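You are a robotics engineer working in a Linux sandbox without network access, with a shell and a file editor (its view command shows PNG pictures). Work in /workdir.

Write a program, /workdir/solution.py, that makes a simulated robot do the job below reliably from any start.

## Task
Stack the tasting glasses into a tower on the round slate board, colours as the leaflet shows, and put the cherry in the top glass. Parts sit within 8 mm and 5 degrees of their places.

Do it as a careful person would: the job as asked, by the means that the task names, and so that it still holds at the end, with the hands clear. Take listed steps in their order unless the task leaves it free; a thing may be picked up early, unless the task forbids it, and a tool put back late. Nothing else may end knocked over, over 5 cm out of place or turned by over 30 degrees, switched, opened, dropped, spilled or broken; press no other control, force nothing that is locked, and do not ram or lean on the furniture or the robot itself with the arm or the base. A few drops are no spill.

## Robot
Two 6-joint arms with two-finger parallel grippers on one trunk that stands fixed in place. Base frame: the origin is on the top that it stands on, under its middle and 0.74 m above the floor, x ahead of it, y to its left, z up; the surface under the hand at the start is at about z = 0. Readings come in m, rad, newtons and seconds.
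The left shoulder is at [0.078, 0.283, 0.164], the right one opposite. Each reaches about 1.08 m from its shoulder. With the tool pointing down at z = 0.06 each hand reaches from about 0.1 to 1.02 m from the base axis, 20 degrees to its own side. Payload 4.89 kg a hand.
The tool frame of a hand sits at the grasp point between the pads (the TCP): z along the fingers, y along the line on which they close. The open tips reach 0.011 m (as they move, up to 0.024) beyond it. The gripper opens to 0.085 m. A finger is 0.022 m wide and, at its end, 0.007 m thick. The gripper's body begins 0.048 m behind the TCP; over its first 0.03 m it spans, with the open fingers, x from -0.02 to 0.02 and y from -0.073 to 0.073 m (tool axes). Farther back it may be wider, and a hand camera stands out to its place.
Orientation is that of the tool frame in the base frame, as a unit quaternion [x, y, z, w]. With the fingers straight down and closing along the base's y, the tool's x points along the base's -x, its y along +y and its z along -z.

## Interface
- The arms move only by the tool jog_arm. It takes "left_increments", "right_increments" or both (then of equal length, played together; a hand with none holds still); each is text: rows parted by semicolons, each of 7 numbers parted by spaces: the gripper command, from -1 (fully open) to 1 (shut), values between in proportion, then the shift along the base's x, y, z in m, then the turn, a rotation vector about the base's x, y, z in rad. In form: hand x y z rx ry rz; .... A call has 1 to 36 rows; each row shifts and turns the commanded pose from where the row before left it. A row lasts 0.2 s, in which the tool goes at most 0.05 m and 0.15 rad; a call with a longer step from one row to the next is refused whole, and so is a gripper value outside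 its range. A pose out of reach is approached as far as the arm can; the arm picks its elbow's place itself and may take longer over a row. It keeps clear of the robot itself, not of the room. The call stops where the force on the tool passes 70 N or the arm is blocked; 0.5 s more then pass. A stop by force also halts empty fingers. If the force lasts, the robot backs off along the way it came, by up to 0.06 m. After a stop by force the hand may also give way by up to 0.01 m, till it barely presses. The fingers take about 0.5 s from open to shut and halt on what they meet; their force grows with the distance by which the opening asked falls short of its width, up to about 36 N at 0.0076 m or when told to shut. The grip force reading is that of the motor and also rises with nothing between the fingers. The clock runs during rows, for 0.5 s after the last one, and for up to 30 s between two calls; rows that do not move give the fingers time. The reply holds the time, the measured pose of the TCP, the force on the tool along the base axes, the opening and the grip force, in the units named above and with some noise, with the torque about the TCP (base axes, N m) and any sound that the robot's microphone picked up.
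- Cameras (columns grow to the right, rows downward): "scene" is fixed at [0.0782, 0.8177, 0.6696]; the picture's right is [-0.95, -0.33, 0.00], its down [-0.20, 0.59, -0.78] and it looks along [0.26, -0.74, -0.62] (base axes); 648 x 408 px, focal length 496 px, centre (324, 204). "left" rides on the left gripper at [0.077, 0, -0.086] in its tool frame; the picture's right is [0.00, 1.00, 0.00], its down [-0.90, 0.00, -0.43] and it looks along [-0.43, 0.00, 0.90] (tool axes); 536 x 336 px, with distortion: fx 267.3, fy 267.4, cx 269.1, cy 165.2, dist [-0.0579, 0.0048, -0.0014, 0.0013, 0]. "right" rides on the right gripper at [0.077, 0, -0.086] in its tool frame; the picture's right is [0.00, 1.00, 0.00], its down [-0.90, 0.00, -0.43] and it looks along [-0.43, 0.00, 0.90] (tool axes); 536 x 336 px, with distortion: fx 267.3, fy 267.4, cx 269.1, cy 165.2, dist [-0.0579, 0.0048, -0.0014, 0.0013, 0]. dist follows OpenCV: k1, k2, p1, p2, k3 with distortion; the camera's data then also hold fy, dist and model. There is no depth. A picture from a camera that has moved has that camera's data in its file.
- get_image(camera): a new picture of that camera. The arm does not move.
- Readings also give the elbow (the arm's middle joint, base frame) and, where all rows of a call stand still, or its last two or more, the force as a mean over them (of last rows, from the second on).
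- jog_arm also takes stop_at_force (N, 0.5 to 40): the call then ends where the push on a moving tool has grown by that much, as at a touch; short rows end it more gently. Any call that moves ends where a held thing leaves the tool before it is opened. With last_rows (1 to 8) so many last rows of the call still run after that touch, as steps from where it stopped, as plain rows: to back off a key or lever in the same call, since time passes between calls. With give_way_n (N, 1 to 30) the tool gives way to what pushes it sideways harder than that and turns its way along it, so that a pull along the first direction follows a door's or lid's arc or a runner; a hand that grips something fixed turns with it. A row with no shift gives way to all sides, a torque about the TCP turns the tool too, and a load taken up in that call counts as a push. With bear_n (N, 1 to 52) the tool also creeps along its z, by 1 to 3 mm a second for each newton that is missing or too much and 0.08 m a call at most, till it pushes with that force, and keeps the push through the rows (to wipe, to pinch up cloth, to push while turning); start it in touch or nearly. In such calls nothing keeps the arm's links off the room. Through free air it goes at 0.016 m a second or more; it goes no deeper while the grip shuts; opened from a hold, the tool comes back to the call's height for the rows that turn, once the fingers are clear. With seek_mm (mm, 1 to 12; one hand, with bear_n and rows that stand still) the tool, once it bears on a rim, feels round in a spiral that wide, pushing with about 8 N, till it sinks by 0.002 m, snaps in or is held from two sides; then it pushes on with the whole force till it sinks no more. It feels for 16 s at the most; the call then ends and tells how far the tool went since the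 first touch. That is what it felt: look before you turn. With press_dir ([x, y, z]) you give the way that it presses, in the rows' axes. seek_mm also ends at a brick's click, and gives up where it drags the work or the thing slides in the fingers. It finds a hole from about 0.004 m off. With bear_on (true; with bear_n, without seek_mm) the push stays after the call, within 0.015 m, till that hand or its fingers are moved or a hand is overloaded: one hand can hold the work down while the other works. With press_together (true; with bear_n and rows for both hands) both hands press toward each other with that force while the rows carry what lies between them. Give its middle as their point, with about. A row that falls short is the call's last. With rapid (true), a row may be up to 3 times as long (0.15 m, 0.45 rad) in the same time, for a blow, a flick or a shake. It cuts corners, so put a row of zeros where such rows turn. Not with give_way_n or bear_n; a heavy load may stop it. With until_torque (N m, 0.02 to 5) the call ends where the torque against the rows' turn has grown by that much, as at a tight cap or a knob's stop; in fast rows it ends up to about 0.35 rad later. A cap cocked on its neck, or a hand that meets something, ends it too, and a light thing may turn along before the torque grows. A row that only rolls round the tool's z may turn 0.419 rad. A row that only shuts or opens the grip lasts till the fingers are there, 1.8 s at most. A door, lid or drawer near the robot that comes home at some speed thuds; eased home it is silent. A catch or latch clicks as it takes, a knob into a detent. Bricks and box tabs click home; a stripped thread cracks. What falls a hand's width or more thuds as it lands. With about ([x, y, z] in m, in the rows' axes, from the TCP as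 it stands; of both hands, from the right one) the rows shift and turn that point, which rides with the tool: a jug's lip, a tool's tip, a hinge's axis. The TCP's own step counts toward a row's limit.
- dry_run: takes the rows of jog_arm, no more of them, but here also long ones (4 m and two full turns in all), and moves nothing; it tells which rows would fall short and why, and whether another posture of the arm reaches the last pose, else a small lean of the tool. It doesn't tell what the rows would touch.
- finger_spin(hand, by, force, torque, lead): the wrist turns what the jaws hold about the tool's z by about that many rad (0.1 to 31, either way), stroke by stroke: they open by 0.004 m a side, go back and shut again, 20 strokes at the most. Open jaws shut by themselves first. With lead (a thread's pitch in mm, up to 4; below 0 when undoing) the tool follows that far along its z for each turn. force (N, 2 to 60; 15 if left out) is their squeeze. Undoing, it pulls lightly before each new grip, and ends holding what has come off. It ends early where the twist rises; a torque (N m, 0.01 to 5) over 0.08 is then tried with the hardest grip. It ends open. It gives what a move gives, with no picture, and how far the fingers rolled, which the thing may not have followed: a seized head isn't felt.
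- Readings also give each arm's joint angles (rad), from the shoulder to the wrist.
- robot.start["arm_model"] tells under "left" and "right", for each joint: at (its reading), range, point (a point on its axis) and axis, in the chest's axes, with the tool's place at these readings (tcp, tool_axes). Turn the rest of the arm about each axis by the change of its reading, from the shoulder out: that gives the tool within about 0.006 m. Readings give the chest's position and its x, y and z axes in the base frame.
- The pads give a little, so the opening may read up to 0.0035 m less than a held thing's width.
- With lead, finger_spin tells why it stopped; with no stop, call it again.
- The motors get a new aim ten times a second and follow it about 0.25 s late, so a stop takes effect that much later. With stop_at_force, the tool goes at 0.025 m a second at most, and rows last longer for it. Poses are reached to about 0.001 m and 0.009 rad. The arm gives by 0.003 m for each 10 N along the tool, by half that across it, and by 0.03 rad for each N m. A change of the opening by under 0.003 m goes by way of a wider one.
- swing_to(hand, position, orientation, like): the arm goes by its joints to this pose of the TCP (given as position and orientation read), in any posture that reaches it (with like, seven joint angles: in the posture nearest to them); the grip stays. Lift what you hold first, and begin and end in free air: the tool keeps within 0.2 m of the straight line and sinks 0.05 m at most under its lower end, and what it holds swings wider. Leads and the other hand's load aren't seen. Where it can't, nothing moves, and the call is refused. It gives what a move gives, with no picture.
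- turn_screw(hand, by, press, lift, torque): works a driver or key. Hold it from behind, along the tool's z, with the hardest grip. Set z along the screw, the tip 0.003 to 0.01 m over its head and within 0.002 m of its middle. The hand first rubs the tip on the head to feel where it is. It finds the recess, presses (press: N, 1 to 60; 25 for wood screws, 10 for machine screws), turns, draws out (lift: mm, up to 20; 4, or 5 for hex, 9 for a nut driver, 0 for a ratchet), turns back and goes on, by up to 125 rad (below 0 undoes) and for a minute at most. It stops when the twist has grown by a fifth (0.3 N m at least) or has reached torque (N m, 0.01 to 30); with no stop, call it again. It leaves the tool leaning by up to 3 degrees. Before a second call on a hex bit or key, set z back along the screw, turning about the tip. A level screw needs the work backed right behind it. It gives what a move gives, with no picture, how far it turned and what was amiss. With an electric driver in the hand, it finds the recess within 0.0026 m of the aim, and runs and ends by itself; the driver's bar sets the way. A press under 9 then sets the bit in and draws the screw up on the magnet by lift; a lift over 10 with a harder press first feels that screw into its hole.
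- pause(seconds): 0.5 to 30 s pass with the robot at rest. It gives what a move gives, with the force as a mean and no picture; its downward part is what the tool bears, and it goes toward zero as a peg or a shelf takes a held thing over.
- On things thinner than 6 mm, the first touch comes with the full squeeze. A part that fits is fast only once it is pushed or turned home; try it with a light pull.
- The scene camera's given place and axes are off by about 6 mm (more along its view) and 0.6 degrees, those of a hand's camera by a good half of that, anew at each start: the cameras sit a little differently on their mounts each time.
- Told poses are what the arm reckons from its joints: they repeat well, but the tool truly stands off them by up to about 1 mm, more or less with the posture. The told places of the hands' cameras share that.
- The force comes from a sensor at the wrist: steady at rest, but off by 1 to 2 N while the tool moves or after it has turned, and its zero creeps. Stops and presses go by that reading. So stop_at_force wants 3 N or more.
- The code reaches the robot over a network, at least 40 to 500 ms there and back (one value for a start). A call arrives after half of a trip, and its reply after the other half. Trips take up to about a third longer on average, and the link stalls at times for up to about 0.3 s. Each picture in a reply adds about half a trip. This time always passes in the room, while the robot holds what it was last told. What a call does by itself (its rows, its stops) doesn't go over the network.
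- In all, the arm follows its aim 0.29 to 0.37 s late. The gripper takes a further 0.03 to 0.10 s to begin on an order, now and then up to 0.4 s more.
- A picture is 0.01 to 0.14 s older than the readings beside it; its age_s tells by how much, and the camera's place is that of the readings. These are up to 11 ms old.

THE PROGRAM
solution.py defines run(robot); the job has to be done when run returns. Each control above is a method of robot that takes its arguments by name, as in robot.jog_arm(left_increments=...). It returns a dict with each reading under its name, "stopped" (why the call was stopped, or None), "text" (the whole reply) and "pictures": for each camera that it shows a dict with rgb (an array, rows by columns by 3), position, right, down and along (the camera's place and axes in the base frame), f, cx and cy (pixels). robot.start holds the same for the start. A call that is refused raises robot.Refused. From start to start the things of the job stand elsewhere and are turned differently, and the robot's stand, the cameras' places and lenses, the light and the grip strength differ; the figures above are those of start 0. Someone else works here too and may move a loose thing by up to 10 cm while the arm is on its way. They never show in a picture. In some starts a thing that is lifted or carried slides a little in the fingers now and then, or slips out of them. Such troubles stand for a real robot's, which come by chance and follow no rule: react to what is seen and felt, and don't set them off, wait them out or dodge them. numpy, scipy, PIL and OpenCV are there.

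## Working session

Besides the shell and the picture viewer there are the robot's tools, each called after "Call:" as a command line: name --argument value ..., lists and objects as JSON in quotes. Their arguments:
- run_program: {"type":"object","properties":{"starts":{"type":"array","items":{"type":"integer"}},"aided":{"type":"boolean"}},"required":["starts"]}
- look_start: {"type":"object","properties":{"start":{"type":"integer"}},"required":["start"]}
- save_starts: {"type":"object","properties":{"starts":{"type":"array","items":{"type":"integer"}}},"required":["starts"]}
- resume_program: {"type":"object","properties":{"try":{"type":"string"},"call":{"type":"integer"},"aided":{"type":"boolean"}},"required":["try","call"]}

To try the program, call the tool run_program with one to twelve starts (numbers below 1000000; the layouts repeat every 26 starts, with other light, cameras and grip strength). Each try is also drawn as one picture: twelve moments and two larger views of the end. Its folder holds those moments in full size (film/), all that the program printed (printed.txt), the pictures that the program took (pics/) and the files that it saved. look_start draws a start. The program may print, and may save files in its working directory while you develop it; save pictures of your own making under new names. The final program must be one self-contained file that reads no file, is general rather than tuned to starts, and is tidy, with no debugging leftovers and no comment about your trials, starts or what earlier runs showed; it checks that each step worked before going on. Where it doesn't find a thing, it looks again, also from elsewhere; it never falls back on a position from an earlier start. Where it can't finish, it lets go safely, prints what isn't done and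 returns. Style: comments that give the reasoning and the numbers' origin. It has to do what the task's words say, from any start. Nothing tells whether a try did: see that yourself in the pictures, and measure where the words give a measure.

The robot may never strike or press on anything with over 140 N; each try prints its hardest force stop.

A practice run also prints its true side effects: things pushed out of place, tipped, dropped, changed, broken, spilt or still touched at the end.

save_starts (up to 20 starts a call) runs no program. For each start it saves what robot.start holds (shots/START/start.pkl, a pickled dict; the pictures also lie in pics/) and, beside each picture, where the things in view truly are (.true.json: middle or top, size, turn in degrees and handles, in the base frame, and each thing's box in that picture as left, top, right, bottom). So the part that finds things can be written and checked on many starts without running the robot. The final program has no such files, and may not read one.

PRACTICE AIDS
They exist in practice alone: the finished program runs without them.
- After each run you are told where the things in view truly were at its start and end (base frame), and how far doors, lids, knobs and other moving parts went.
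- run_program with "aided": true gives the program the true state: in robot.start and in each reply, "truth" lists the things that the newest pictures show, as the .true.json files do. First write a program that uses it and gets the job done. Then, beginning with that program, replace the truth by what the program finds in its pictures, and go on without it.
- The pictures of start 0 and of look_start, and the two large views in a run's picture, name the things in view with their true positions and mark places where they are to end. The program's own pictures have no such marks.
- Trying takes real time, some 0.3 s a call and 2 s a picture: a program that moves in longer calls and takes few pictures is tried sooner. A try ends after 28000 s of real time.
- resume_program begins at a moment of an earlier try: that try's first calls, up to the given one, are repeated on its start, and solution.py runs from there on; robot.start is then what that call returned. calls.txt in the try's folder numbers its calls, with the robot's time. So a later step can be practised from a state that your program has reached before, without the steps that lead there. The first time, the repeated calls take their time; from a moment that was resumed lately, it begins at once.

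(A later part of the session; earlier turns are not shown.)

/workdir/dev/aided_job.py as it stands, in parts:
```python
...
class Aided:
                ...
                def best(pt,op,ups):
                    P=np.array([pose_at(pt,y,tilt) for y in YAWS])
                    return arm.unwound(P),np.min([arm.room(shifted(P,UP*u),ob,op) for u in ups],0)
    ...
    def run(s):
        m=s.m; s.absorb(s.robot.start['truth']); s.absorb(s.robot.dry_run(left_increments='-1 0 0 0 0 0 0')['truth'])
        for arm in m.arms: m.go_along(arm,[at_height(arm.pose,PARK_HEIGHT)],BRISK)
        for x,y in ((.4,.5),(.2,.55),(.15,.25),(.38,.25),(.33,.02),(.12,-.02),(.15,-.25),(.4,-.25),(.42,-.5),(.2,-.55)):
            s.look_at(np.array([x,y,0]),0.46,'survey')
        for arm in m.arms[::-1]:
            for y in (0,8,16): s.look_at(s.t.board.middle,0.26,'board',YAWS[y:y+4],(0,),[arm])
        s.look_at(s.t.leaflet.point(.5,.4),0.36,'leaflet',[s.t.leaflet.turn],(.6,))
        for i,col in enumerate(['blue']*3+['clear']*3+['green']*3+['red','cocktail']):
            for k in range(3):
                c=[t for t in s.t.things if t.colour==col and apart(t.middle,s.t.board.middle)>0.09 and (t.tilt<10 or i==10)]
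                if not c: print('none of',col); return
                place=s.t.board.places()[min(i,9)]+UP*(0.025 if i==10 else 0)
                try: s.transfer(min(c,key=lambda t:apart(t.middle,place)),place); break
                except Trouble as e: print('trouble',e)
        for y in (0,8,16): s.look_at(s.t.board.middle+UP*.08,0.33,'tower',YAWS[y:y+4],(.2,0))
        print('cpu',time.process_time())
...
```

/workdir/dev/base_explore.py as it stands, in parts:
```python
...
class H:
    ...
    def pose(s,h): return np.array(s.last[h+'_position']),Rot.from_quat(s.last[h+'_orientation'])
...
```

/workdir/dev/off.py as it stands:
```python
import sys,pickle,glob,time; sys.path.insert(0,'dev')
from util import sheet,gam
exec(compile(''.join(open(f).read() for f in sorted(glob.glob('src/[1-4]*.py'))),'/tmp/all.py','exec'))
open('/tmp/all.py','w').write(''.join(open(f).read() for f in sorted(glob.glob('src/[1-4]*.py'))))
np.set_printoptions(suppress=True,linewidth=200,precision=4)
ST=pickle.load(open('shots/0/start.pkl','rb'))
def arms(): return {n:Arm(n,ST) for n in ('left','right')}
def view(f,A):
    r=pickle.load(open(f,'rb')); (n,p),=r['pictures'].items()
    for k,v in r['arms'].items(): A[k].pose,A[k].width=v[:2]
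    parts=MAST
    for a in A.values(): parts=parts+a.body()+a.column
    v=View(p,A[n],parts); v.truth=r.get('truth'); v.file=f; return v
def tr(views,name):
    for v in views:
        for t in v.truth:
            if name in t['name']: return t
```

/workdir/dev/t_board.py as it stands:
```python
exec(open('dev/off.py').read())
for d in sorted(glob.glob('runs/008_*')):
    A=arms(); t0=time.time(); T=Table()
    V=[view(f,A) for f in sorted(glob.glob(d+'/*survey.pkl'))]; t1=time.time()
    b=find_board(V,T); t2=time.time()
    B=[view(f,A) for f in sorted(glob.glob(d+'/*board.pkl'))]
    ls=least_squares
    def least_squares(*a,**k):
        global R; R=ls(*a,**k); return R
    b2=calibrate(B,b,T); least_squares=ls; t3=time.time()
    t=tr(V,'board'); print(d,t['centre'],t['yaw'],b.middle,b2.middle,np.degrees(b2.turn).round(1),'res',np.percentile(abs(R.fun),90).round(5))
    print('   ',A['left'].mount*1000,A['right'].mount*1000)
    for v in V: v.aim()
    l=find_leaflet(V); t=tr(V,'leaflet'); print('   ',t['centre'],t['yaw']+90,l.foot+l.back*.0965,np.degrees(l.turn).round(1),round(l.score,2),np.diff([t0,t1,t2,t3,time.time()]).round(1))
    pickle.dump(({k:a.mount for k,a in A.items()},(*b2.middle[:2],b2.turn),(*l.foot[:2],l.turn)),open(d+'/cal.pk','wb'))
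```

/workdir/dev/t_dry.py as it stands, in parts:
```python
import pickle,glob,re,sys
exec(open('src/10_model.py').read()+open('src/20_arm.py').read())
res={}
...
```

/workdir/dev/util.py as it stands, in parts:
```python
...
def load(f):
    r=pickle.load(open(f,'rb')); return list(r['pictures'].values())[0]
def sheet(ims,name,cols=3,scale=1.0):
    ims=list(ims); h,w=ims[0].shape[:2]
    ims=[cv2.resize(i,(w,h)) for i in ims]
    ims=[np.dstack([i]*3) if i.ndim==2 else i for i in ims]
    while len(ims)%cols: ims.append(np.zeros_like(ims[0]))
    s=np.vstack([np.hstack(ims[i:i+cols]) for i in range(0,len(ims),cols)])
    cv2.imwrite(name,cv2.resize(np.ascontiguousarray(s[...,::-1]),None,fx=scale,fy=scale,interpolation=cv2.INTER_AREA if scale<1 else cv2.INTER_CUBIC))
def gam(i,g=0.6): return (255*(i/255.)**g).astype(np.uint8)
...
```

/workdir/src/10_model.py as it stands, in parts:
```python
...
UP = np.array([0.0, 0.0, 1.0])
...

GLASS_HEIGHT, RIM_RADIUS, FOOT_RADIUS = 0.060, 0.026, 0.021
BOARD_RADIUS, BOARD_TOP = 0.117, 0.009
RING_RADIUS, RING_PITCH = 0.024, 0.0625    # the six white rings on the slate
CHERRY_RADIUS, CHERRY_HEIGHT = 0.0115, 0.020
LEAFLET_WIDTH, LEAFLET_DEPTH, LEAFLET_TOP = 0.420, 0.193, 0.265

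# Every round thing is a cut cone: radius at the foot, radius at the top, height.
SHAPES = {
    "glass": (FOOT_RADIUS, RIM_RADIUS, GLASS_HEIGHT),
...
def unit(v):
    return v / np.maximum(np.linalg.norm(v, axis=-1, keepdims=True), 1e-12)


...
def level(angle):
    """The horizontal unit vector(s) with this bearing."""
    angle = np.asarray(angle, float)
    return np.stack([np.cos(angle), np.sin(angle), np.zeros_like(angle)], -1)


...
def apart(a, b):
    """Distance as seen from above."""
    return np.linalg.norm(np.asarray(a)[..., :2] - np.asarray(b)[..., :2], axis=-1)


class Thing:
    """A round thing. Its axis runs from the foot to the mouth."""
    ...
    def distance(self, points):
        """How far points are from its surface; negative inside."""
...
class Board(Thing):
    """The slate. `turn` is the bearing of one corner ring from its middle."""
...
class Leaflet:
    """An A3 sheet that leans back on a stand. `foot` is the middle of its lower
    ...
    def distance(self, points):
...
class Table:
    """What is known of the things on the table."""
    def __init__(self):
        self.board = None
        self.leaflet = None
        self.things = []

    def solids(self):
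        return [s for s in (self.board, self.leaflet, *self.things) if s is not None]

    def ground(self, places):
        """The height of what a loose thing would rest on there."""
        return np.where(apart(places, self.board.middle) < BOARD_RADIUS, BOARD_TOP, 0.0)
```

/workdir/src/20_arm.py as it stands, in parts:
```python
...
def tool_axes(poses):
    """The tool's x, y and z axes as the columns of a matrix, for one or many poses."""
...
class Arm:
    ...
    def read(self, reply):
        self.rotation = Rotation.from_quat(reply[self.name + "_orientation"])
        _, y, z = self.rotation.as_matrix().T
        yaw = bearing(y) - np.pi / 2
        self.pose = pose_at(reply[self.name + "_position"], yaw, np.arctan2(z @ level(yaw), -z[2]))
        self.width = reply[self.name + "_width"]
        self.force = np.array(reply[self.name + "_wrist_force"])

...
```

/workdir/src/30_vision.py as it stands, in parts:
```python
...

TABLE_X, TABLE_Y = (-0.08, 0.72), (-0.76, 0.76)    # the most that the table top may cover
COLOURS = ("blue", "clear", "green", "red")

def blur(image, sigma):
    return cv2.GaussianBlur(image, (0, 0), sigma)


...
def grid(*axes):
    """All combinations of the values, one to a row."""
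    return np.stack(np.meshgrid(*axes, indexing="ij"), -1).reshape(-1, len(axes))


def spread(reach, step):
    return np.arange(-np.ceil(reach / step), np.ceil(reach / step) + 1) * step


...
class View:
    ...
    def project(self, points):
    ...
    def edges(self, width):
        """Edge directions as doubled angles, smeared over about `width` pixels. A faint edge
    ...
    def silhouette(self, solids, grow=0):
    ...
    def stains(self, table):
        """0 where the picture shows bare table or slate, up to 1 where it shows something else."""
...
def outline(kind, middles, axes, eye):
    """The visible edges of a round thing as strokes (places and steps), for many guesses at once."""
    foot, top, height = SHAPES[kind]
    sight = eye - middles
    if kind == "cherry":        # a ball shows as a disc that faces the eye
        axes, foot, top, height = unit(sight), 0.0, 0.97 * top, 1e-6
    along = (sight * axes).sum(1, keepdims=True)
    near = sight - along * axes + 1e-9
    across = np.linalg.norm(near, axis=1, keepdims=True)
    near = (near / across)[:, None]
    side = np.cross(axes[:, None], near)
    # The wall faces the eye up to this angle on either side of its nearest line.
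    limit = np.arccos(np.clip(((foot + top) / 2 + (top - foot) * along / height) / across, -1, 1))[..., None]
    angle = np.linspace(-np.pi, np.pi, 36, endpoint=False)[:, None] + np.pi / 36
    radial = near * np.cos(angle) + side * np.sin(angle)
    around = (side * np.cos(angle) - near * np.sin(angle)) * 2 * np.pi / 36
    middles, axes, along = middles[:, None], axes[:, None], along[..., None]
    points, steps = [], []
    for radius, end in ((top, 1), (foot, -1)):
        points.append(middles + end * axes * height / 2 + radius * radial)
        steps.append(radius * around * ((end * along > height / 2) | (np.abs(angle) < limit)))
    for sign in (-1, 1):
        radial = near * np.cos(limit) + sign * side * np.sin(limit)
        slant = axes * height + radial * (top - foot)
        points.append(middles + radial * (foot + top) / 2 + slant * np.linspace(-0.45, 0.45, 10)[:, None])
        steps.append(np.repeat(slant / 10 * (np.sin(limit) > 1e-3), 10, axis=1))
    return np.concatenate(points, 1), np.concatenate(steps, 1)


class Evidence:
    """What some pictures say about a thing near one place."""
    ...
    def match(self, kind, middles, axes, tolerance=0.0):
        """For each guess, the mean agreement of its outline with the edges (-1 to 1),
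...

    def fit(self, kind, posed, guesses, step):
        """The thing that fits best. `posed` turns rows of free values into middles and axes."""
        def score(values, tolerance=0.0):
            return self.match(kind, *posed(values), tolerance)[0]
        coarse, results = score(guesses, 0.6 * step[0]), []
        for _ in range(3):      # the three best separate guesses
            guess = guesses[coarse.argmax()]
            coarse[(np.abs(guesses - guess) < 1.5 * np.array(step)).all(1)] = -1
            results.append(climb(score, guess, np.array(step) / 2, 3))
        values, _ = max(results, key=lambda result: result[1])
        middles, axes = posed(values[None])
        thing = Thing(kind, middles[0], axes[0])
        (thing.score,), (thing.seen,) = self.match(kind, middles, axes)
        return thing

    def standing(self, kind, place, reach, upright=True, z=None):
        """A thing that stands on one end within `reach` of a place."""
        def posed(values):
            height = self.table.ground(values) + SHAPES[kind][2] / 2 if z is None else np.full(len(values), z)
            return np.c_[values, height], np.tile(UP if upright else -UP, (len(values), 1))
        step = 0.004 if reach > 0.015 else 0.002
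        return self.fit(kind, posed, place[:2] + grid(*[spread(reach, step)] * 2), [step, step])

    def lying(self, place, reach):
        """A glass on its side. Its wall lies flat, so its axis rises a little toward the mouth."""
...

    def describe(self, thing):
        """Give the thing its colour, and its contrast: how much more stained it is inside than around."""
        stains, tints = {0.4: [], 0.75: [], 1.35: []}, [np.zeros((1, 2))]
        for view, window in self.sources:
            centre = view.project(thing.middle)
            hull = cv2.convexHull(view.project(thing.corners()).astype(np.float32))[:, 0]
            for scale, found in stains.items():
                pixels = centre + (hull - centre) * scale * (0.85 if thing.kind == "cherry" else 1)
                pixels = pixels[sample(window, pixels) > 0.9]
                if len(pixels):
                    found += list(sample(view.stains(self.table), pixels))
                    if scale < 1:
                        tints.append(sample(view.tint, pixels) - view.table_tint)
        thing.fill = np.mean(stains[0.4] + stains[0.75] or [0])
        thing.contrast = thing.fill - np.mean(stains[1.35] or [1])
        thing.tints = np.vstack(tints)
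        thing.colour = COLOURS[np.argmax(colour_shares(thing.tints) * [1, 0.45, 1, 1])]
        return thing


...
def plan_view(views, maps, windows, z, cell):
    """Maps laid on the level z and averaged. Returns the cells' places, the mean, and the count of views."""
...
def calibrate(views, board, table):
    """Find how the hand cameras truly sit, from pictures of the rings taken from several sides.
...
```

```bash
cd /workdir && cat > dev/t_pitch.py <<'E'
exec(open('dev/off.py').read())
ls=least_squares
for d in sorted(glob.glob('runs/008_*')):
    A=arms(); T=Table(); b=Board(*pickle.load(open(d+'/cal.pk','rb'))[1])
    B=[view(f,A) for f in sorted(glob.glob(d+'/*board.pkl'))]
    def least_squares(f,x,**k):
        def g(v):
            global RING_PITCH,RING_RADIUS
            RING_PITCH,RING_RADIUS=v[-2:]; return f(v[:-2])
        R=ls(g,np.r_[x,.0625,.024],**k); print(R.x[:3],R.x[-2:]*1000,R.x[3:-2]*1000,np.percentile(abs(R.fun),90)*1000); R.x=R.x[:-2]; return R
    calibrate(B,b,T)
E
python3 dev/t_pitch.py
cat >> src/30_vision.py <<'E'
def identify(views, place, table):
    """What lies or stands at a place, or None."""
    evidence, options = Evidence(views, place, table), []
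    for fit in (lambda: evidence.standing("glass", place, 0.024),
                lambda: evidence.standing("cherry", place, 0.02),
                lambda: evidence.standing("dish", place, 0.032),
                lambda: evidence.standing("glass", place, 0.024, upright=False),
                lambda: evidence.lying(place, 0.018)):
        thing = evidence.describe(fit())
        wrong_colour = thing.colour != {"cherry": "red", "dish": "clear"}.get(thing.kind, thing.colour)
        if not wrong_colour and thing.fill > 0.6 and thing.contrast > 0.3 and thing.score > 0.3:
            options.append(thing)
            if thing.score > 0.55 and thing.contrast > 0.7 and thing.seen > 0.9:
                break       # beyond doubt
    return max(options, key=lambda thing: thing.score + 0.3 * thing.contrast, default=None)


def find_things(views, table, near=None, reach=0.0):
    """Add to the table whatever the pictures show that isn't known yet, anywhere or near one place."""
    found, tried = [], []
    for _ in range(30):
        windows = [view.free * (1 - view.silhouette([table.leaflet, *table.things], 3)) for view in views]
        places, stain, count = plan_view(views, [view.stains(table) for view in views], windows, 0.02, 0.004)
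        # A thing is a stain that is there from every side, with bare table around it.
        solid, bare = (np.float32((count > 0.5) & part) for part in (stain > 0.7, stain < 0.3))
        response = blur(solid, 2.0) * (blur(bare, 10) > 0.2) * (1 + 0.05 * np.minimum(count, 3))
        if near is not None:
            response[apart(places, near) > reach] = 0
        for place in tried:
            response[apart(places, place) < 0.03] = 0
        if response.max() < 0.25:
            break
        patches, _ = ndimage.label(response > 0.9 * response.max())
        peak = places.reshape(-1, 3)[response.argmax()]
        tried.append(places[(patches == patches.flat[response.argmax()]) & (apart(places, peak) < 0.04)].mean(0))
        thing = identify(views, tried[-1], table)
        if thing is not None and all(known.distance(thing.middle) > 0.008 or known.kind == "dish" != thing.kind
                                     for known in table.things):
            table.things.append(thing)
            found.append(thing)
    return found


E
cat > dev/t_find.py <<'E'
exec(open('dev/off.py').read())
_id=identify
def identify(v,p,t):
    r=_id(v,p,t)
    if r is None: print('   x',p[:2].round(2),end='')
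    return r
for d in sorted(glob.glob('runs/008_*')):
    A=arms(); T=Table(); m,b,l=pickle.load(open(d+'/cal.pk','rb')); T.board=Board(*b); T.leaflet=Leaflet(*l)
    for k in A: A[k].mount=m[k]
    V=[view(f,A) for f in sorted(glob.glob(d+'/*survey.pkl'))]; t0=time.time()
    F=find_things(V,T); print('\n',d,len(F),round(time.time()-t0,1))
    truth={tuple(t['centre']):t['name'] for v in V for t in v.truth}
    for t in F:
        c=min(truth,key=lambda c:apart(c,t.middle))
        print(f'  {t.kind[:2]}/{t.colour[:2]}/{truth[c][:3]} {t.axis[2]:.0f} e{apart(c,t.middle)*1000:.1f} s{t.score:.2f} n{t.seen:.1f} f{t.fill:.2f} c{t.contrast:.2f}',end=';')
    print()
E
python3 dev/t_find.py
```

```text
[0.3182 0.0914 2.0338] [63.5465 24.4311] [-2.1262 -1.1837  0.5529  3.7898 -1.3337  3.6113  3.617   1.6744 -1.5493  0.5042  1.6466 -0.1417] 0.5858372618647557
[ 0.3392  0.1074 -0.0212] [60.9595 23.4339] [ 0.4216 -1.6712 -0.0607 -2.4647 -1.4595  2.5736 -0.9733 -3.3936  9.5227 -2.9859 -1.5344 -3.2506] 0.24998597610015605
[0.1735 0.1688 1.6181] [61.9667 23.8204] [ 3.0835 -1.2997  5.7013 -1.2831  2.6343  1.8384 -0.5521  2.159  -0.3341  1.9452  1.7581 -0.5966] 0.33873292082159767
[0.2742 0.0268 0.1459] [62.7651 24.132 ] [-2.9184  0.473  -0.198   3.8707 -1.3552  0.3623  1.1257  3.1753  4.5457 -0.2512 -1.0026  0.1189] 0.2217025247699372
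[ 0.3374 -0.0046  0.0188] [62.4996 24.015 ] [ 0.3731 -2.0867 -0.7552  0.0631 -4.0272 -0.6481 -2.1298  0.3458 -0.8526 -0.9475 -0.0954 -5.7469] 0.4355566116466814
[0.2891 0.0453 0.4539] [61.6306 23.6906] [ 1.9008 -2.3492  5.6397  1.7218  1.5176  1.61    0.865   2.7188 -0.8876 -2.0774  0.9635 -0.0564] 0.2142936528176341
   x [ 0.37 -0.55]   x [ 0.32 -0.55]   x [ 0.25 -0.55]   x [ 0.29 -0.55]   x [ 0.41 -0.55]   x [ 0.48 -0.55]   x [ 0.22 -0.55]   x [ 0.52 -0.56]   x [ 0.45 -0.55]   x [ 0.7  -0.57]   x [-0.08 -0.54]   x [ 0.67 -0.58]   x [ 0.55 -0.56]   x [ 0.61 -0.59]
 runs/008_start0 16 9.6
  di/cl/che 1 e1.2 s0.79 n3.7 f0.98 c0.98;  gl/bl/blu 1 e0.8 s0.88 n3.8 f1.00 c0.87;  gl/bl/blu 1 e0.9 s0.90 n3.0 f1.00 c1.00;  gl/bl/blu 1 e0.7 s0.90 n5.4 f1.00 c1.00;  gl/gr/gre 1 e0.7 s0.88 n5.8 f1.00 c0.96;  gl/gr/gre 1 e0.4 s0.90 n3.5 f1.00 c1.00;  gl/cl/cle 1 e0.6 s0.69 n5.7 f0.97 c0.97;  gl/cl/cle 1 e0.6 s0.77 n2.6 f1.00 c1.00;  gl/gr/gre 1 e0.7 s0.85 n3.7 f1.00 c0.85;  gl/re/red 1 e0.5 s0.85 n3.3 f1.00 c0.99;  gl/cl/cle 1 e0.4 s0.72 n4.0 f0.98 c0.98;  gl/cl/coc 0 e209.7 s0.38 n0.7 f1.00 c0.80;  gl/cl/coc 0 e285.6 s0.37 n1.0 f1.00 c0.41;  gl/cl/coc 0 e332.4 s0.31 n1.0 f1.00 c0.50;  ch/re/coc 1 e0.9 s0.74 n3.6 f1.00 c0.57;  gl/cl/red 0 e165.8 s0.38 n0.3 f0.73 c0.65;
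   x [ 0.3  -0.55]   x [ 0.25 -0.55]   x [0.02 0.31]   x [ 0.01 -0.56]   x [ 0.22 -0.55]   x [ 0.04 -0.56]   x [-0.08 -0.55]   x [0.01 0.35]   x [ 0.12 -0.58]
 runs/008_start1 21 8.3
  di/cl/che 1 e2.3 s0.75 n3.5 f0.88 c0.88;  gl/cl/cle 1 e0.6 s0.81 n4.7 f1.00 c1.00;  gl/bl/blu 1 e1.4 s0.93 n4.0 f1.00 c0.95;  gl/bl/blu 1 e1.3 s0.89 n2.9 f1.00 c0.89;  gl/bl/blu 1 e0.8 s0.89 n4.7 f1.00 c0.95;  gl/gr/gre 1 e1.9 s0.89 n4.0 f1.00 c1.00;  gl/re/red 1 e0.5 s0.89 n5.7 f1.00 c0.96;  gl/gr/gre 1 e0.9 s0.88 n6.1 f1.00 c0.99;  gl/cl/cle 1 e1.8 s0.78 n2.9 f1.00 c0.99;  gl/cl/che 0 e290.5 s0.31 n2.8 f0.95 c0.53;  gl/cl/cle 1 e1.5 s0.73 n3.3 f1.00 c1.00;  gl/gr/gre 1 e0.4 s0.85 n2.1 f1.00 c1.00;  gl/cl/coc 0 e287.9 s0.35 n0.8 f1.00 c0.46;  gl/cl/che 0 e326.8 s0.32 n1.6 f0.99 c0.63;  gl/cl/coc 0 e385.4 s0.37 n1.4 f1.00 c0.36;  gl/cl/che 0 e300.5 s0.40 n1.9 f0.94 c0.44;  gl/cl/che 0 e434.0 s0.48 n1.0 f0.90 c0.46;  gl/cl/coc 0 e348.2 s0.31 n1.0 f0.66 c0.57;  ch/re/coc 1 e0.5 s0.69 n2.4 f1.00 c0.55;  gl/cl/gre 0 e327.4 s0.31 n1.1 f1.00 c0.33;  gl/cl/blu 0 e348.6 s0.44 n1.0 f1.00 c0.31;
   x [ 0.34 -0.55]   x [ 0.39 -0.55]   x [ 0.25 -0.55]   x [ 0.3  -0.55]   x [ 0.53 -0.55]   x [ 0.48 -0.55]   x [ 0.05 -0.65]   x [-0.08 -0.58]   x [-0.07 -0.76]   x [ 0.03 -0.76]
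 runs/008_start15 20 9.4
  di/cl/che 1 e2.3 s0.82 n4.2 f0.98 c0.98;  gl/bl/blu 1 e1.7 s0.88 n2.8 f1.00 c1.00;  gl/bl/blu 1 e1.4 s0.90 n6.3 f1.00 c0.98;  gl/bl/blu 1 e1.8 s0.90 n3.0 f1.00 c1.00;  gl/re/red 1 e2.0 s0.85 n5.0 f1.00 c1.00;  gl/gr/gre 1 e1.7 s0.89 n5.4 f1.00 c1.00;  gl/gr/gre 1 e0.3 s0.86 n2.4 f1.00 c1.00;  gl/gr/gre 1 e1.8 s0.91 n4.0 f1.00 c0.97;  gl/cl/cle 1 e1.5 s0.78 n5.5 f0.99 c0.99;  gl/cl/cle 1 e1.6 s0.74 n3.8 f0.99 c0.99;  gl/cl/cle 1 e0.7 s0.80 n3.8 f0.99 c0.99;  gl/cl/cle 0 e272.4 s0.36 n1.5 f1.00 c0.38;  gl/cl/cle 0 e267.8 s0.32 n0.7 f1.00 c1.00;  gl/cl/che 0 e300.2 s0.30 n2.4 f0.84 c0.35;  gl/cl/cle 0 e361.1 s0.33 n1.0 f1.00 c0.72;  gl/cl/che 0 e441.8 s0.45 n1.0 f0.88 c0.33;  gl/cl/cle 0 e371.8 s0.45 n1.0 f1.00 c0.42;  gl/cl/cle 0 e316.7 s0.38 n1.0 f0.82 c0.58;  gl/cl/che 0 e351.0 s0.32 n1.7 f0.89 c0.32;  ch/re/coc 1 e0.6 s0.79 n4.0 f1.00 c0.56;
   x [0.24 0.67]   x [ 0.23 -0.66]   x [ 0.27 -0.66]   x [ 0.32 -0.66]   x [ 0.37 -0.65]   x [ 0.05 -0.65]   x [ 0.18 -0.65]   x [ 0.1  -0.65]   x [0.06 0.67]   x [ 0.43 -0.66]   x [0.02 0.67]   x [ 0.7  -0.66]   x [ 0.01 -0.65]   x [ 0.14 -0.65]   x [0.29 0.68]   x [0.1  0.68]
 runs/008_start2 14 9.3
  di/cl/che 1 e0.9 s0.71 n3.3 f0.99 c0.99;  gl/bl/blu 1 e1.3 s0.92 n5.4 f1.00 c0.98;  gl/bl/blu 1 e1.7 s0.90 n3.6 f1.00 c0.97;  gl/bl/blu 1 e1.2 s0.90 n2.5 f1.00 c0.99;  gl/gr/gre 1 e0.5 s0.87 n3.2 f1.00 c0.87;  gl/re/red 1 e1.2 s0.90 n3.7 f1.00 c0.99;  gl/gr/gre 1 e0.7 s0.88 n3.8 f1.00 c1.00;  gl/gr/gre 1 e0.9 s0.88 n3.4 f1.00 c0.98;  gl/cl/cle 1 e1.0 s0.62 n3.7 f1.00 c0.99;  gl/cl/cle 1 e0.7 s0.72 n5.1 f0.99 c0.99;  gl/cl/cle 1 e0.6 s0.76 n4.7 f0.98 c0.95;  gl/cl/gre 0 e309.8 s0.33 n1.9 f1.00 c0.41;  gl/cl/che 0 e361.2 s0.41 n2.0 f0.86 c0.34;  gl/cl/gre 0 e383.2 s0.40 n0.6 f1.00 c0.75;
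   x [ 0.1  -0.65]   x [ 0.16 -0.65]   x [ 0.04 -0.66]   x [-0.06 -0.65]   x [0.3  0.68]   x [ 0.23 -0.65]   x [ 0.28 -0.65]   x [ 0.33 -0.65]   x [ 0.38 -0.65]   x [0.21 0.68]   x [0.43 0.68]   x [ 0.2  -0.65]   x [0.03 0.67]   x [ 0.44 -0.66]   x [0.08 0.68]   x [-0.01 -0.66]   x [ 0.71 -0.66]
 runs/008_start3 13 8.7
  di/cl/che 1 e2.2 s0.77 n3.3 f0.92 c0.89;  gl/bl/blu 1 e2.1 s0.90 n3.5 f1.00 c1.00;  gl/bl/blu 1 e1.1 s0.88 n4.4 f1.00 c0.99;  gl/bl/blu 1 e0.8 s0.87 n3.4 f1.00 c1.00;  gl/re/red 1 e1.0 s0.92 n4.2 f1.00 c1.00;  gl/gr/gre 1 e1.9 s0.88 n4.6 f0.99 c0.99;  gl/gr/gre 1 e0.6 s0.90 n3.9 f0.98 c0.98;  gl/cl/cle 1 e1.8 s0.73 n2.1 f0.99 c0.99;  gl/cl/cle 1 e1.6 s0.74 n3.0 f0.92 c0.88;  gl/gr/gre 1 e0.6 s0.86 n2.4 f1.00 c0.97;  gl/cl/gre 0 e306.9 s0.31 n1.4 f1.00 c0.30;  gl/cl/cle 1 e0.7 s0.73 n6.0 f0.73 c0.73;  gl/cl/blu 0 e396.2 s0.43 n0.5 f1.00 c0.80;
   x [ 0.33 -0.6 ]   x [ 0.25 -0.6 ]   x [0.31 0.73]   x [0.23 0.73]   x [ 0.7  -0.46]   x [ 0.7  -0.41]   x [ 0.2 -0.6]   x [ 0.7  -0.55]   x [ 0.7  -0.51]   x [-0.06 -0.6 ]
 runs/008_start5 20 9.2
  di/cl/che 1 e2.2 s0.70 n3.5 f0.98 c0.98;  gl/cl/coc 0 e206.2 s0.34 n2.8 f0.94 c0.58;  gl/bl/blu 1 e2.0 s0.78 n4.8 f1.00 c0.88;  gl/bl/blu 1 e0.7 s0.91 n3.0 f1.00 c0.95;  gl/bl/blu 1 e0.8 s0.89 n3.7 f1.00 c0.98;  gl/cl/cle 1 e2.2 s0.60 n3.5 f1.00 c0.98;  gl/cl/coc 0 e167.1 s0.31 n2.5 f1.00 c0.57;  gl/cl/cle 1 e1.6 s0.66 n4.5 f0.99 c0.99;  gl/re/red 1 e2.4 s0.89 n3.0 f1.00 c0.99;  gl/gr/gre 1 e1.2 s0.81 n6.0 f1.00 c0.93;  gl/gr/gre 1 e3.5 s0.78 n4.5 f1.00 c0.99;  gl/cl/blu 0 e323.4 s0.31 n1.8 f0.98 c0.53;  gl/cl/cle 1 e1.6 s0.63 n3.0 f1.00 c1.00;  gl/gr/gre 1 e1.8 s0.86 n2.6 f0.98 c0.98;  gl/cl/blu 0 e269.6 s0.34 n2.1 f0.90 c0.41;  di/cl/cle 1 e357.8 s0.35 n0.7 f1.00 c0.58;  gl/cl/cle 0 e266.8 s0.33 n1.6 f1.00 c0.62;  di/cl/cle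 1 e334.0 s0.36 n0.7 f1.00 c0.63;  gl/cl/blu 0 e263.5 s0.37 n1.8 f0.95 c0.46;  gl/cl/coc 0 e280.6 s0.40 n1.0 f1.00 c0.54;
```

```bash
cd /workdir && python3 - <<'E'
s=open('src/10_model.py').read()
s=s.replace("0.024, 0.0625 ","0.024, 0.062 ")
s=s.replace("        self.things = []\n","        self.things = []\n        self.sides = TABLE_Y    # its right and left edge\n")
s=s.replace('''    def ground(self''','''    def holds(self, places, inset):
        """Whether places are on the table top, this far in from its edges."""
        x, y = places[..., 0], places[..., 1]
        return (np.minimum(x - TABLE_X[0], TABLE_X[1] - x) > inset) & (np.minimum(y - self.sides[0], self.sides[1] - y) > inset)

    def ground(self''')
s=s.replace("0.420, 0.193, 0.265\n",'''0.420, 0.193, 0.265
TABLE_X, TABLE_Y = (-0.09, 0.73), (-0.85, 0.85)    # the table's side edges are looked for within TABLE_Y
COLOURS = ("blue", "clear", "green", "red")
''')
open('src/10_model.py','w').write(s)
s=open('src/30_vision.py').read()
a=s.index('TABLE_X, TABLE_Y ='); b=s.index('def blur')
s=s[:a]+s[b:]
s=s.replace("thing.score > 0.3:","thing.score > 0.45:").replace("thing.score > 0.55 and thing.contrast","thing.score > 0.62 and thing.contrast")
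s=s.replace("* (blur(bare, 10) > 0.2) * (1 +","* table.holds(places, 0.02) * (1 +")
s=s.replace('''        # A thing is a stain that is there from every side, with bare table around it.
        solid, bare = (np.float32((count > 0.5) & part) for part in (stain > 0.7, stain < 0.3))
''','''        solid = np.float32((count > 0.5) & (stain > 0.7))     # a stain that is there from every side
''')
s=s.replace('''def identify(''','''def find_sides(views, table):
    """The table's right and left edge: where the bare top ends."""
    windows = [view.free * (1 - view.silhouette([table.leaflet], 3)) for view in views]
    places, stain, count = plan_view(views, [view.stains(table) for view in views], windows, 0.0, 0.005)
    share = ((count > 0.5) & (stain < 0.4)).sum(0) / np.maximum((count > 0.5).sum(0), 1)
    strips, _ = ndimage.label(ndimage.binary_closing(share > 0.35, iterations=2))
    ys = places[0, strips == np.bincount(strips)[1:].argmax() + 1, 1] if strips.any() else TABLE_Y
    return ys[0], ys[-1]


def identify(''')
s=s.replace('''    def describe(self''','''    def held(self, pose, load):
        """The glass in the fingers, which may have slid down or swung between the pads."""
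        tool = tool_axes(pose)
        middle, axis, ahead = pose[:3] + tool @ load.middle, tool @ load.axis, level(pose[3])

        def posed(values):
            axes = Rotation.from_rotvec(values[:, 3:] * tool[:, 1]).apply(axis)
            rims = middle + axis * GLASS_HEIGHT / 2 + values[:, :3] @ [ahead, tool[:, 1], UP]
            return rims - axes * GLASS_HEIGHT / 2, axes
        guesses = grid(spread(0.006, 0.002), [-0.001, 0.001], np.arange(-0.034, 0.007, 0.002), spread(0.14, 0.07))
        return self.fit("glass", posed, guesses, [0.002, 0.002, 0.002, 0.07])

    def describe(self''')
open('src/30_vision.py','w').write(s)
E
python3 dev/t_board.py >/dev/null
cat > dev/t_close.py <<'E'
exec(open('dev/off.py').read())
def pc(a): return np.percentile(a,[0,50,100]).round(2).tolist()
for d in sorted(glob.glob('runs/008_*'))+['runs/006_start0']:
    A=arms(); T=Table(); m,b,l=pickle.load(open(d.replace('006','008')+'/cal.pk','rb')); T.board=Board(*b); T.leaflet=Leaflet(*l)
    for k in A: A[k].mount=m[k]
    S={}
    for f in sorted(glob.glob(d+'/p*.pkl')):
        tag=f.split('_')[-1][:-4]
        if tag not in ('hover','down','held','placed'): continue
        v=view(f,A); G=[t for t in v.truth if 'glass' in t['name'] or 'cocktail' in t['name']]
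        t=min(G,key=lambda t:apart(t['centre'],v.pose)-0.05*t['centre'][2]); c=np.array(t['centre'])
        if apart(c,v.pose)>.02: continue
        kind='glass' if 'glass' in t['name'] else 'cherry'
        if kind=='cherry' and tag in('held','placed'): continue
        T.things=[Thing('glass',g['centre']) for g in G if g is not t and 'glass' in g['name']]
        E=Evidence([v],c,T); t0=time.time()
        if tag=='held':
            R=tool_axes(v.pose); th=E.held(v.pose,Thing('glass',-.02*UP@R,UP@R))
        else: th=E.standing(kind,c+[.004,-.003,0],.012,z=c[2])
        E.describe(th)
        tl=np.degrees(np.arccos(th.axis[2]))
        S.setdefault(tag,[]).append((apart(c,th.middle)*1000,(th.middle-c)[2]*1000,th.score,th.seen,tl-t['tilt'],th.fill))
        if apart(c,th.middle)>.003 or th.score<.45 or th.colour not in t['name']+('red' if kind=='cherry' else ''): print('  !',f[5:],t['name'][:5],th.colour,((th.middle-c)*1000).round(1),round(th.score,2),round(tl,1),t['tilt'])
    print(d)
    for k,a in S.items(): a=np.array(a); print('  ',k,'err',pc(a[:,0]),'score',pc(a[:,2]),'seen',pc(a[:,3])[0],'fill',pc(a[:,5])[0],*(['dz',pc(a[:,1]),'tilt',pc(a[:,4])] if k=='held' else []))
E
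python3 dev/t_close.py
```

```text
  ! 008_start0/p020_held.pkl blue  blue [ 1.5 -4.2 -4.2] 0.78 7.0 0
  ! 008_start0/p025_held.pkl blue  blue [-4.9  9.9 -7.7] 0.73 10.5 0
  ! 008_start0/p049_held.pkl green green [ 6.9 -2.4 -5.3] 0.77 10.0 0
runs/008_start0
   hover err [0.35, 0.75, 1.95] score [0.68, 0.85, 0.87] seen 0.87 fill 1.0
   down err [0.35, 0.9, 1.6] score [0.69, 0.82, 0.86] seen 0.77 fill 1.0
   held err [0.72, 1.64, 11.09] score [0.61, 0.71, 0.78] seen 0.58 fill 0.23 dz [-7.74, -1.4, 0.2] tilt [-3.0, 2.26, 10.53]
   placed err [0.25, 0.79, 1.82] score [0.7, 0.8, 0.84] seen 0.8 fill 0.54
  ! 008_start1/p064_hover.pkl cockt red [ 2.3 -2.3  0. ] 0.52 0.0 0
  ! 008_start1/p065_down.pkl cockt red [-5.8 -4.8  0. ] 0.54 0.0 0
runs/008_start1
   hover err [0.0, 0.63, 3.18] score [0.52, 0.82, 0.86] seen 0.89 fill 0.99
   down err [0.25, 0.79, 7.46] score [0.54, 0.79, 0.86] seen 0.72 fill 0.84
   held err [0.3, 1.26, 2.95] score [0.65, 0.71, 0.76] seen 0.61 fill 0.54 dz [-1.84, -0.7, 0.15] tilt [-0.5, 0.25, 2.51]
   placed err [0.0, 0.71, 1.82] score [0.73, 0.79, 0.84] seen 0.92 fill 0.59
  ! 008_start15/p020_held.pkl blue  blue [11.9  0.2 -8.2] 0.77 11.0 0
  ! 008_start15/p038_held.pkl clear clear [ 5.  -3.  -4.6] 0.72 8.5 0
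runs/008_start15
   hover err [0.25, 0.75, 2.12] score [0.78, 0.85, 0.87] seen 1.0 fill 1.0
   down err [0.25, 0.57, 1.25] score [0.79, 0.84, 0.85] seen 0.92 fill 1.0
   held err [0.46, 1.98, 11.89] score [0.71, 0.75, 0.77] seen 0.54 fill 0.7 dz [-8.25, -1.21, 0.0] tilt [-1.0, 2.01, 11.03]
   placed err [0.25, 0.56, 1.58] score [0.75, 0.8, 0.82] seen 1.0 fill 0.72
  ! 008_start2/p020_held.pkl blue  blue [ 1.9  9.2 -6.9] 0.72 7.0 0
runs/008_start2
   hover err [0.25, 0.53, 1.12] score [0.71, 0.83, 0.86] seen 1.0 fill 0.99
   down err [0.0, 0.35, 0.79] score [0.71, 0.81, 0.85] seen 0.92 fill 0.98
   held err [0.61, 1.35, 9.38] score [0.61, 0.7, 0.75] seen 0.62 fill 0.62 dz [-6.88, -1.15, 0.34] tilt [-0.5, 1.0, 7.02]
   placed err [0.5, 0.75, 1.5] score [0.69, 0.78, 0.83] seen 0.91 fill 0.83
  ! 008_start3/p024_held.pkl blue  blue [ 8.7  0.8 -7.8] 0.8 10.5 0
runs/008_start3
   hover err [0.35, 0.75, 1.46] score [0.73, 0.83, 0.86] seen 0.91 fill 0.95
   down err [0.5, 0.75, 2.24] score [0.7, 0.82, 0.86] seen 0.73 fill 0.96
   held err [0.33, 1.79, 8.72] score [0.65, 0.72, 0.8] seen 0.62 fill 0.53 dz [-7.79, -1.07, 0.35] tilt [-0.5, 0.5, 10.53]
   placed err [0.25, 0.56, 1.35] score [0.69, 0.76, 0.82] seen 0.7 fill 0.79
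  ! 008_start5/p024_held.pkl blue  blue [ 2.7  2.4 -3.1] 0.71 6.0 0
runs/008_start5
   hover err [0.56, 0.85, 1.58] score [0.63, 0.84, 0.86] seen 1.0 fill 1.0
   down err [0.25, 0.83, 1.52] score [0.6, 0.82, 0.84] seen 0.83 fill 0.98
   held err [0.51, 1.64, 3.58] score [0.54, 0.7, 0.74] seen 0.4 fill 0.58 dz [-3.08, -1.07, 0.2] tilt [0.0, 1.0, 6.02]
   placed err [0.25, 0.5, 1.03] score [0.6, 0.78, 0.85] seen 0.81 fill 0.72
runs/006_start0
   hover err [0.35, 0.79, 1.46] score [0.78, 0.84, 0.85] seen 1.0 fill 0.99
   down err [0.35, 0.5, 1.12] score [0.81, 0.82, 0.83] seen 0.86 fill 0.99
   held err [0.59, 1.51, 2.12] score [0.71, 0.72, 0.73] seen 0.58 fill 0.4 dz [-2.16, -1.43, -0.34] tilt [-1.5, 3.01, 3.01]
   placed err [0.79, 0.79, 2.8] score [0.73, 0.81, 0.82] seen 0.93 fill 0.63
```

```bash
cd /workdir && cat >> dev/off.py <<'E'
def setup(d):
    A=arms(); T=Table(); m,b,l=pickle.load(open(d.replace('006','008')+'/cal.pk','rb')); T.board=Board(*b); T.leaflet=Leaflet(*l)
    for k in A: A[k].mount=m[k]
    return A,T
def draw(v,things,S=2,box=None,g=0.6):
    im=cv2.resize((gam(v.picture['rgb'],g)*(0.6+0.4*v.free[...,None])).astype(np.uint8),None,fx=S,fy=S,interpolation=cv2.INTER_CUBIC)
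    for t,col in things:
        P,st=outline(t.kind,t.middle[None],t.axis[None],v.position)
        for u in v.project(P[0][np.linalg.norm(st[0],axis=1)>0]): cv2.circle(im,(int((u[0]+.5)*S),int((u[1]+.5)*S)),1 if S>1 else 0,col,-1)
    return im if box is None else im[box[1]*S:box[3]*S,box[0]*S:box[2]*S]
E
cat > dev/t_show.py <<'E'
exec(open('dev/off.py').read())
ims=[]
for f in ['008_start0/p025_held','008_start15/p020_held','008_start0/p049_held','008_start15/p038_held','008_start1/p065_down','008_start1/p064_hover','008_start1/p066_held','008_start1/p067_placed']:
    A,T=setup('runs/'+f.split('/')[0]); v=view('runs/'+f+'.pkl',A)
    kind='cherry' if 'start1/' in f else 'glass'
    t=min([t for t in v.truth if ('cocktail' if kind=='cherry' else 'glass') in t['name']],key=lambda t:apart(t['centre'],v.pose)-0.05*t['centre'][2])
    ims.append(draw(v,[(Thing(kind,t['centre']),(255,255,0))],2,(170,130,360,320)))
sheet(ims,'my/a.jpg',4)
E
python3 dev/t_show.py
```

```text
(no output)
```

View /workdir/my/a.jpg

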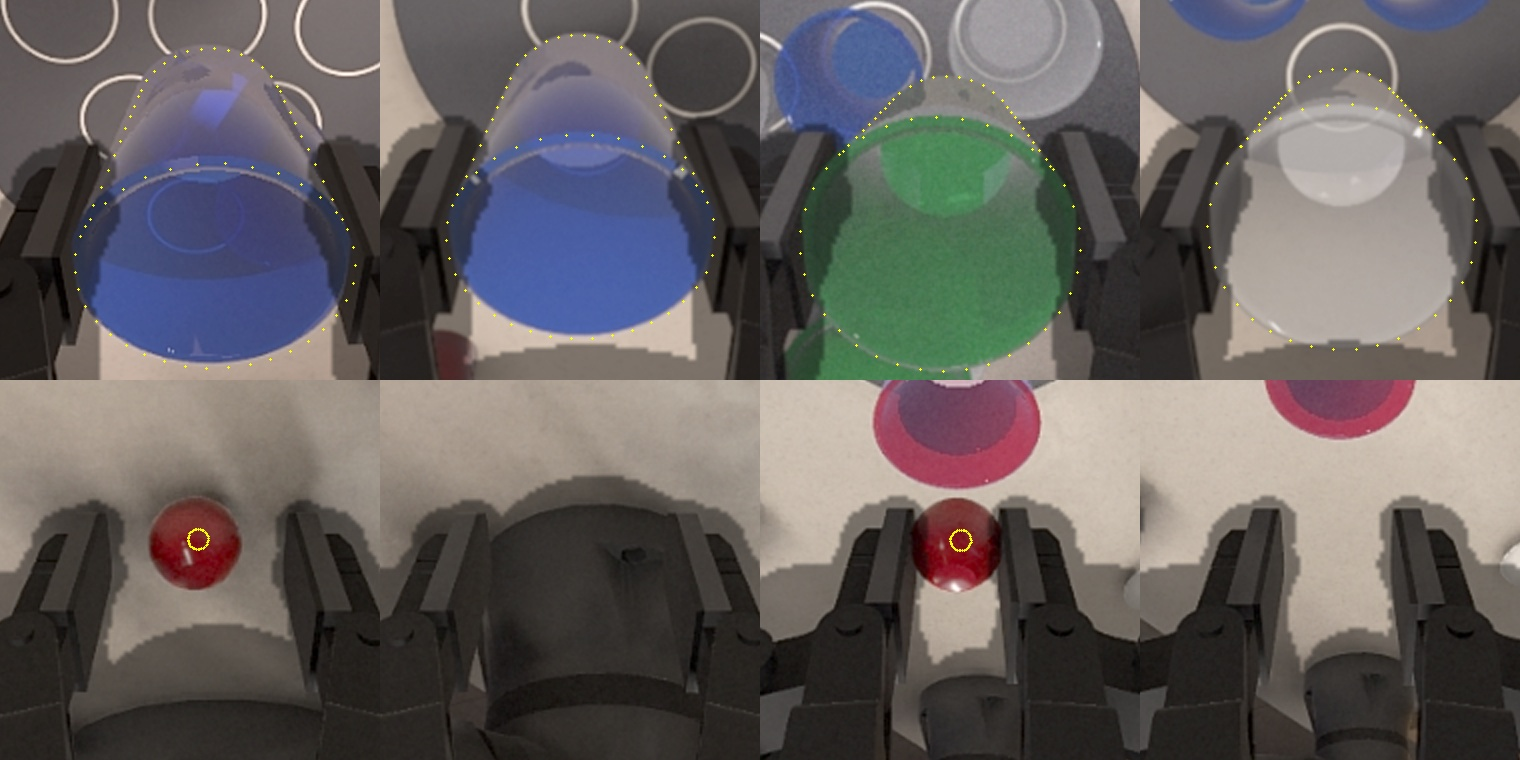

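```bash
cd /workdir && python3 - <<'E'
s=open('src/30_vision.py').read()
s=s.replace("axes, foot, top, height = unit(sight), 0.0, 0.97 * top, 1e-6","axes, foot, top, height = unit(sight + [1e-5, 0, 0]), 0.0, 0.97 * top, 1e-6")
s=s.replace("    sight = eye - middles\n","    sight = eye - middles + 1e-7\n").replace("near = sight - along * axes + 1e-9","near = sight - along * axes")
s=s.replace('''    for radius, end in ((top, 1), (foot, -1)):
        points.append(middles + end * axes * height / 2 + radius * radial)
        steps.append(radius * around * ((end * along > height / 2) | (np.abs(angle) < limit)))
''','''    for radius, end in ((top, 1), (foot, -1)):
        points.append(middles + end * axes * height / 2 + radius * radial)
        steps.append(radius * around * ((end * along > height / 2) | (np.abs(angle) < limit)))
    if kind == "glass" and np.linalg.norm(sight.mean(0)) < 0.22:
        # From this near the rim shows as two edges on the side toward the eye.
        points.append(middles + axes * height / 2 + (top - WALL) * radial)
        steps.append(top * around * ((along > height / 2) & (np.abs(angle) < 1.2)))
''')
s=s.replace('''    def fit(self, kind, posed, guesses, step):
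        """The thing that fits best. `posed` turns rows of free values into middles and axes."""
        def score(values, tolerance=0.0):
            return self.match(kind, *posed(values), tolerance)[0]
''','''    def fit(self, kind, posed, guesses, step, stiffness=0.0):
        """The thing that fits best. `posed` turns rows of free values into middles and axes;
        `stiffness` is the score that a value has to earn for each unit that it leaves zero."""
        def score(values, tolerance=0.0):
            return self.match(kind, *posed(values), tolerance)[0] - (np.abs(values) * stiffness).sum(1)
''')
s=s.replace("[0.002, 0.002, 0.002, 0.07])","[0.002, 0.002, 0.002, 0.07], stiffness=[5, 0, 1, 0.5])")
open('src/30_vision.py','w').write(s)
s=open('src/10_model.py').read()
s=s.replace("GLASS_HEIGHT, RIM_RADIUS, FOOT_RADIUS = 0.060, 0.026, 0.021","GLASS_HEIGHT, RIM_RADIUS, FOOT_RADIUS, WALL = 0.060, 0.026, 0.021, 0.0023")
open('src/10_model.py','w').write(s)
E
python3 dev/t_close.py | grep -v -e hover.err -e placed.err
```

```text
  ! 008_start0/p042_placed.pkl clear clear [2.2 2.3 0. ] 0.7 0.0 0
runs/008_start0
   down err [0.0, 0.79, 1.77] score [0.67, 0.81, 0.83] seen 0.82 fill 1.0
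   held err [0.54, 0.98, 1.53] score [0.62, 0.72, 0.78] seen 0.58 fill 0.35 dz [-1.8, -0.77, -0.05] tilt [-3.0, 0.25, 1.0]
runs/008_start1
   down err [0.0, 0.79, 1.95] score [0.72, 0.79, 0.86] seen 0.71 fill 0.92
   held err [0.15, 0.64, 1.74] score [0.63, 0.69, 0.75] seen 0.62 fill 0.52 dz [-0.95, 0.05, 0.75] tilt [-1.0, 0.0, 0.5]
runs/008_start15
   down err [0.0, 0.73, 1.25] score [0.78, 0.84, 0.86] seen 0.94 fill 1.0
   held err [0.1, 0.82, 1.49] score [0.67, 0.74, 0.76] seen 0.61 fill 0.59 dz [-2.45, -0.75, 0.0] tilt [-1.0, 0.0, 1.0]
runs/008_start2
   down err [0.25, 0.43, 0.79] score [0.68, 0.8, 0.84] seen 0.94 fill 0.98
   held err [0.04, 0.79, 1.66] score [0.61, 0.7, 0.75] seen 0.61 fill 0.61 dz [-1.75, -0.25, 0.31] tilt [-2.0, 0.0, 1.5]
runs/008_start3
   down err [0.25, 0.56, 1.58] score [0.68, 0.79, 0.86] seen 0.73 fill 0.95
   held err [0.54, 1.2, 2.4] score [0.65, 0.7, 0.76] seen 0.62 fill 0.54 dz [-2.8, -0.5, 0.6] tilt [-1.0, 0.0, 1.0]
runs/008_start5
   down err [0.35, 0.85, 1.58] score [0.6, 0.82, 0.84] seen 0.88 fill 0.98
   held err [0.57, 1.31, 2.14] score [0.53, 0.68, 0.73] seen 0.48 fill 0.59 dz [-2.0, -0.9, 1.01] tilt [nan, nan, nan]
runs/006_start0
   down err [0.25, 0.35, 1.12] score [0.79, 0.81, 0.84] seen 0.89 fill 0.99
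   held err [0.4, 0.76, 1.11] score [0.68, 0.69, 0.71] seen 0.59 fill 0.4 dz [-0.95, -0.6, 0.15] tilt [-3.0, 0.25, 1.0]/workdir/dev/t_close.py:21: RuntimeWarning: invalid value encountered in arccos
  tl=np.degrees(np.arccos(th.axis[2]))
```

```bash
cd /workdir
cat > dev/t_tower.py <<'E'
exec(open('dev/off.py').read())
ims=[]
for d in ('runs/008_start0','runs/008_start1','runs/008_start5'):
    A,T=setup(d); P=T.board.places(); T.things=[Thing('glass',p) for p in P]
    V=[view(f,A) for f in sorted(glob.glob(d+'/*tower.pkl'))]
    out=[]
    for t in T.things:
        E=Evidence(V,t.middle,T,t); th=E.describe(E.standing('glass',t.middle,.01,z=t.middle[2])); out.append(f'{th.colour[0]} e{apart(th.middle,t.middle)*1000:.1f} s{th.score:.2f} n{th.seen:.1f}')
    print(out)
    v=view(sorted(glob.glob(d+'/*placed.pkl'))[-1],A)
    for w in V+[v]:
        u=np.clip(w.project(P[9]-UP*.04).astype(int),[80,80],[456,256]); ims.append(draw(w,[],2,(u[0]-80,u[1]-80,u[0]+80,u[1]+80),.8))
sheet(ims,'my/a.jpg',4)
E
python3 dev/t_tower.py
```

```text
['b e0.6 s0.77 n0.6', 'b e1.6 s0.69 n0.6', 'b e1.5 s0.77 n1.1', 'c e2.5 s0.67 n1.7', 'c e0.2 s0.65 n1.8', 'c e1.5 s0.64 n1.3', 'g e0.6 s0.73 n1.7', 'g e0.9 s0.74 n2.1', 'g e1.3 s0.74 n1.4', 'r e0.9 s0.83 n3.0']
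['b e2.1 s0.82 n1.1', 'b e2.8 s0.78 n0.6', 'b e3.7 s0.72 n0.6', 'c e0.6 s0.75 n1.2', 'c e1.6 s0.78 n1.6', 'c e0.3 s0.77 n1.8', 'g e1.3 s0.76 n1.4', 'g e0.8 s0.73 n1.7', 'g e0.4 s0.74 n2.0', 'r e1.3 s0.83 n3.0']
['b e0.8 s0.77 n0.8', 'b e0.9 s0.76 n0.6', 'b e2.0 s0.74 n0.9', 'c e0.3 s0.60 n1.5', 'c e1.1 s0.23 n1.8', 'c e1.8 s0.38 n1.4', 'g e0.4 s0.74 n1.7', 'g e0.6 s0.73 n2.0', 'g e0.4 s0.76 n1.7', 'r e0.5 s0.82 n3.0']
```

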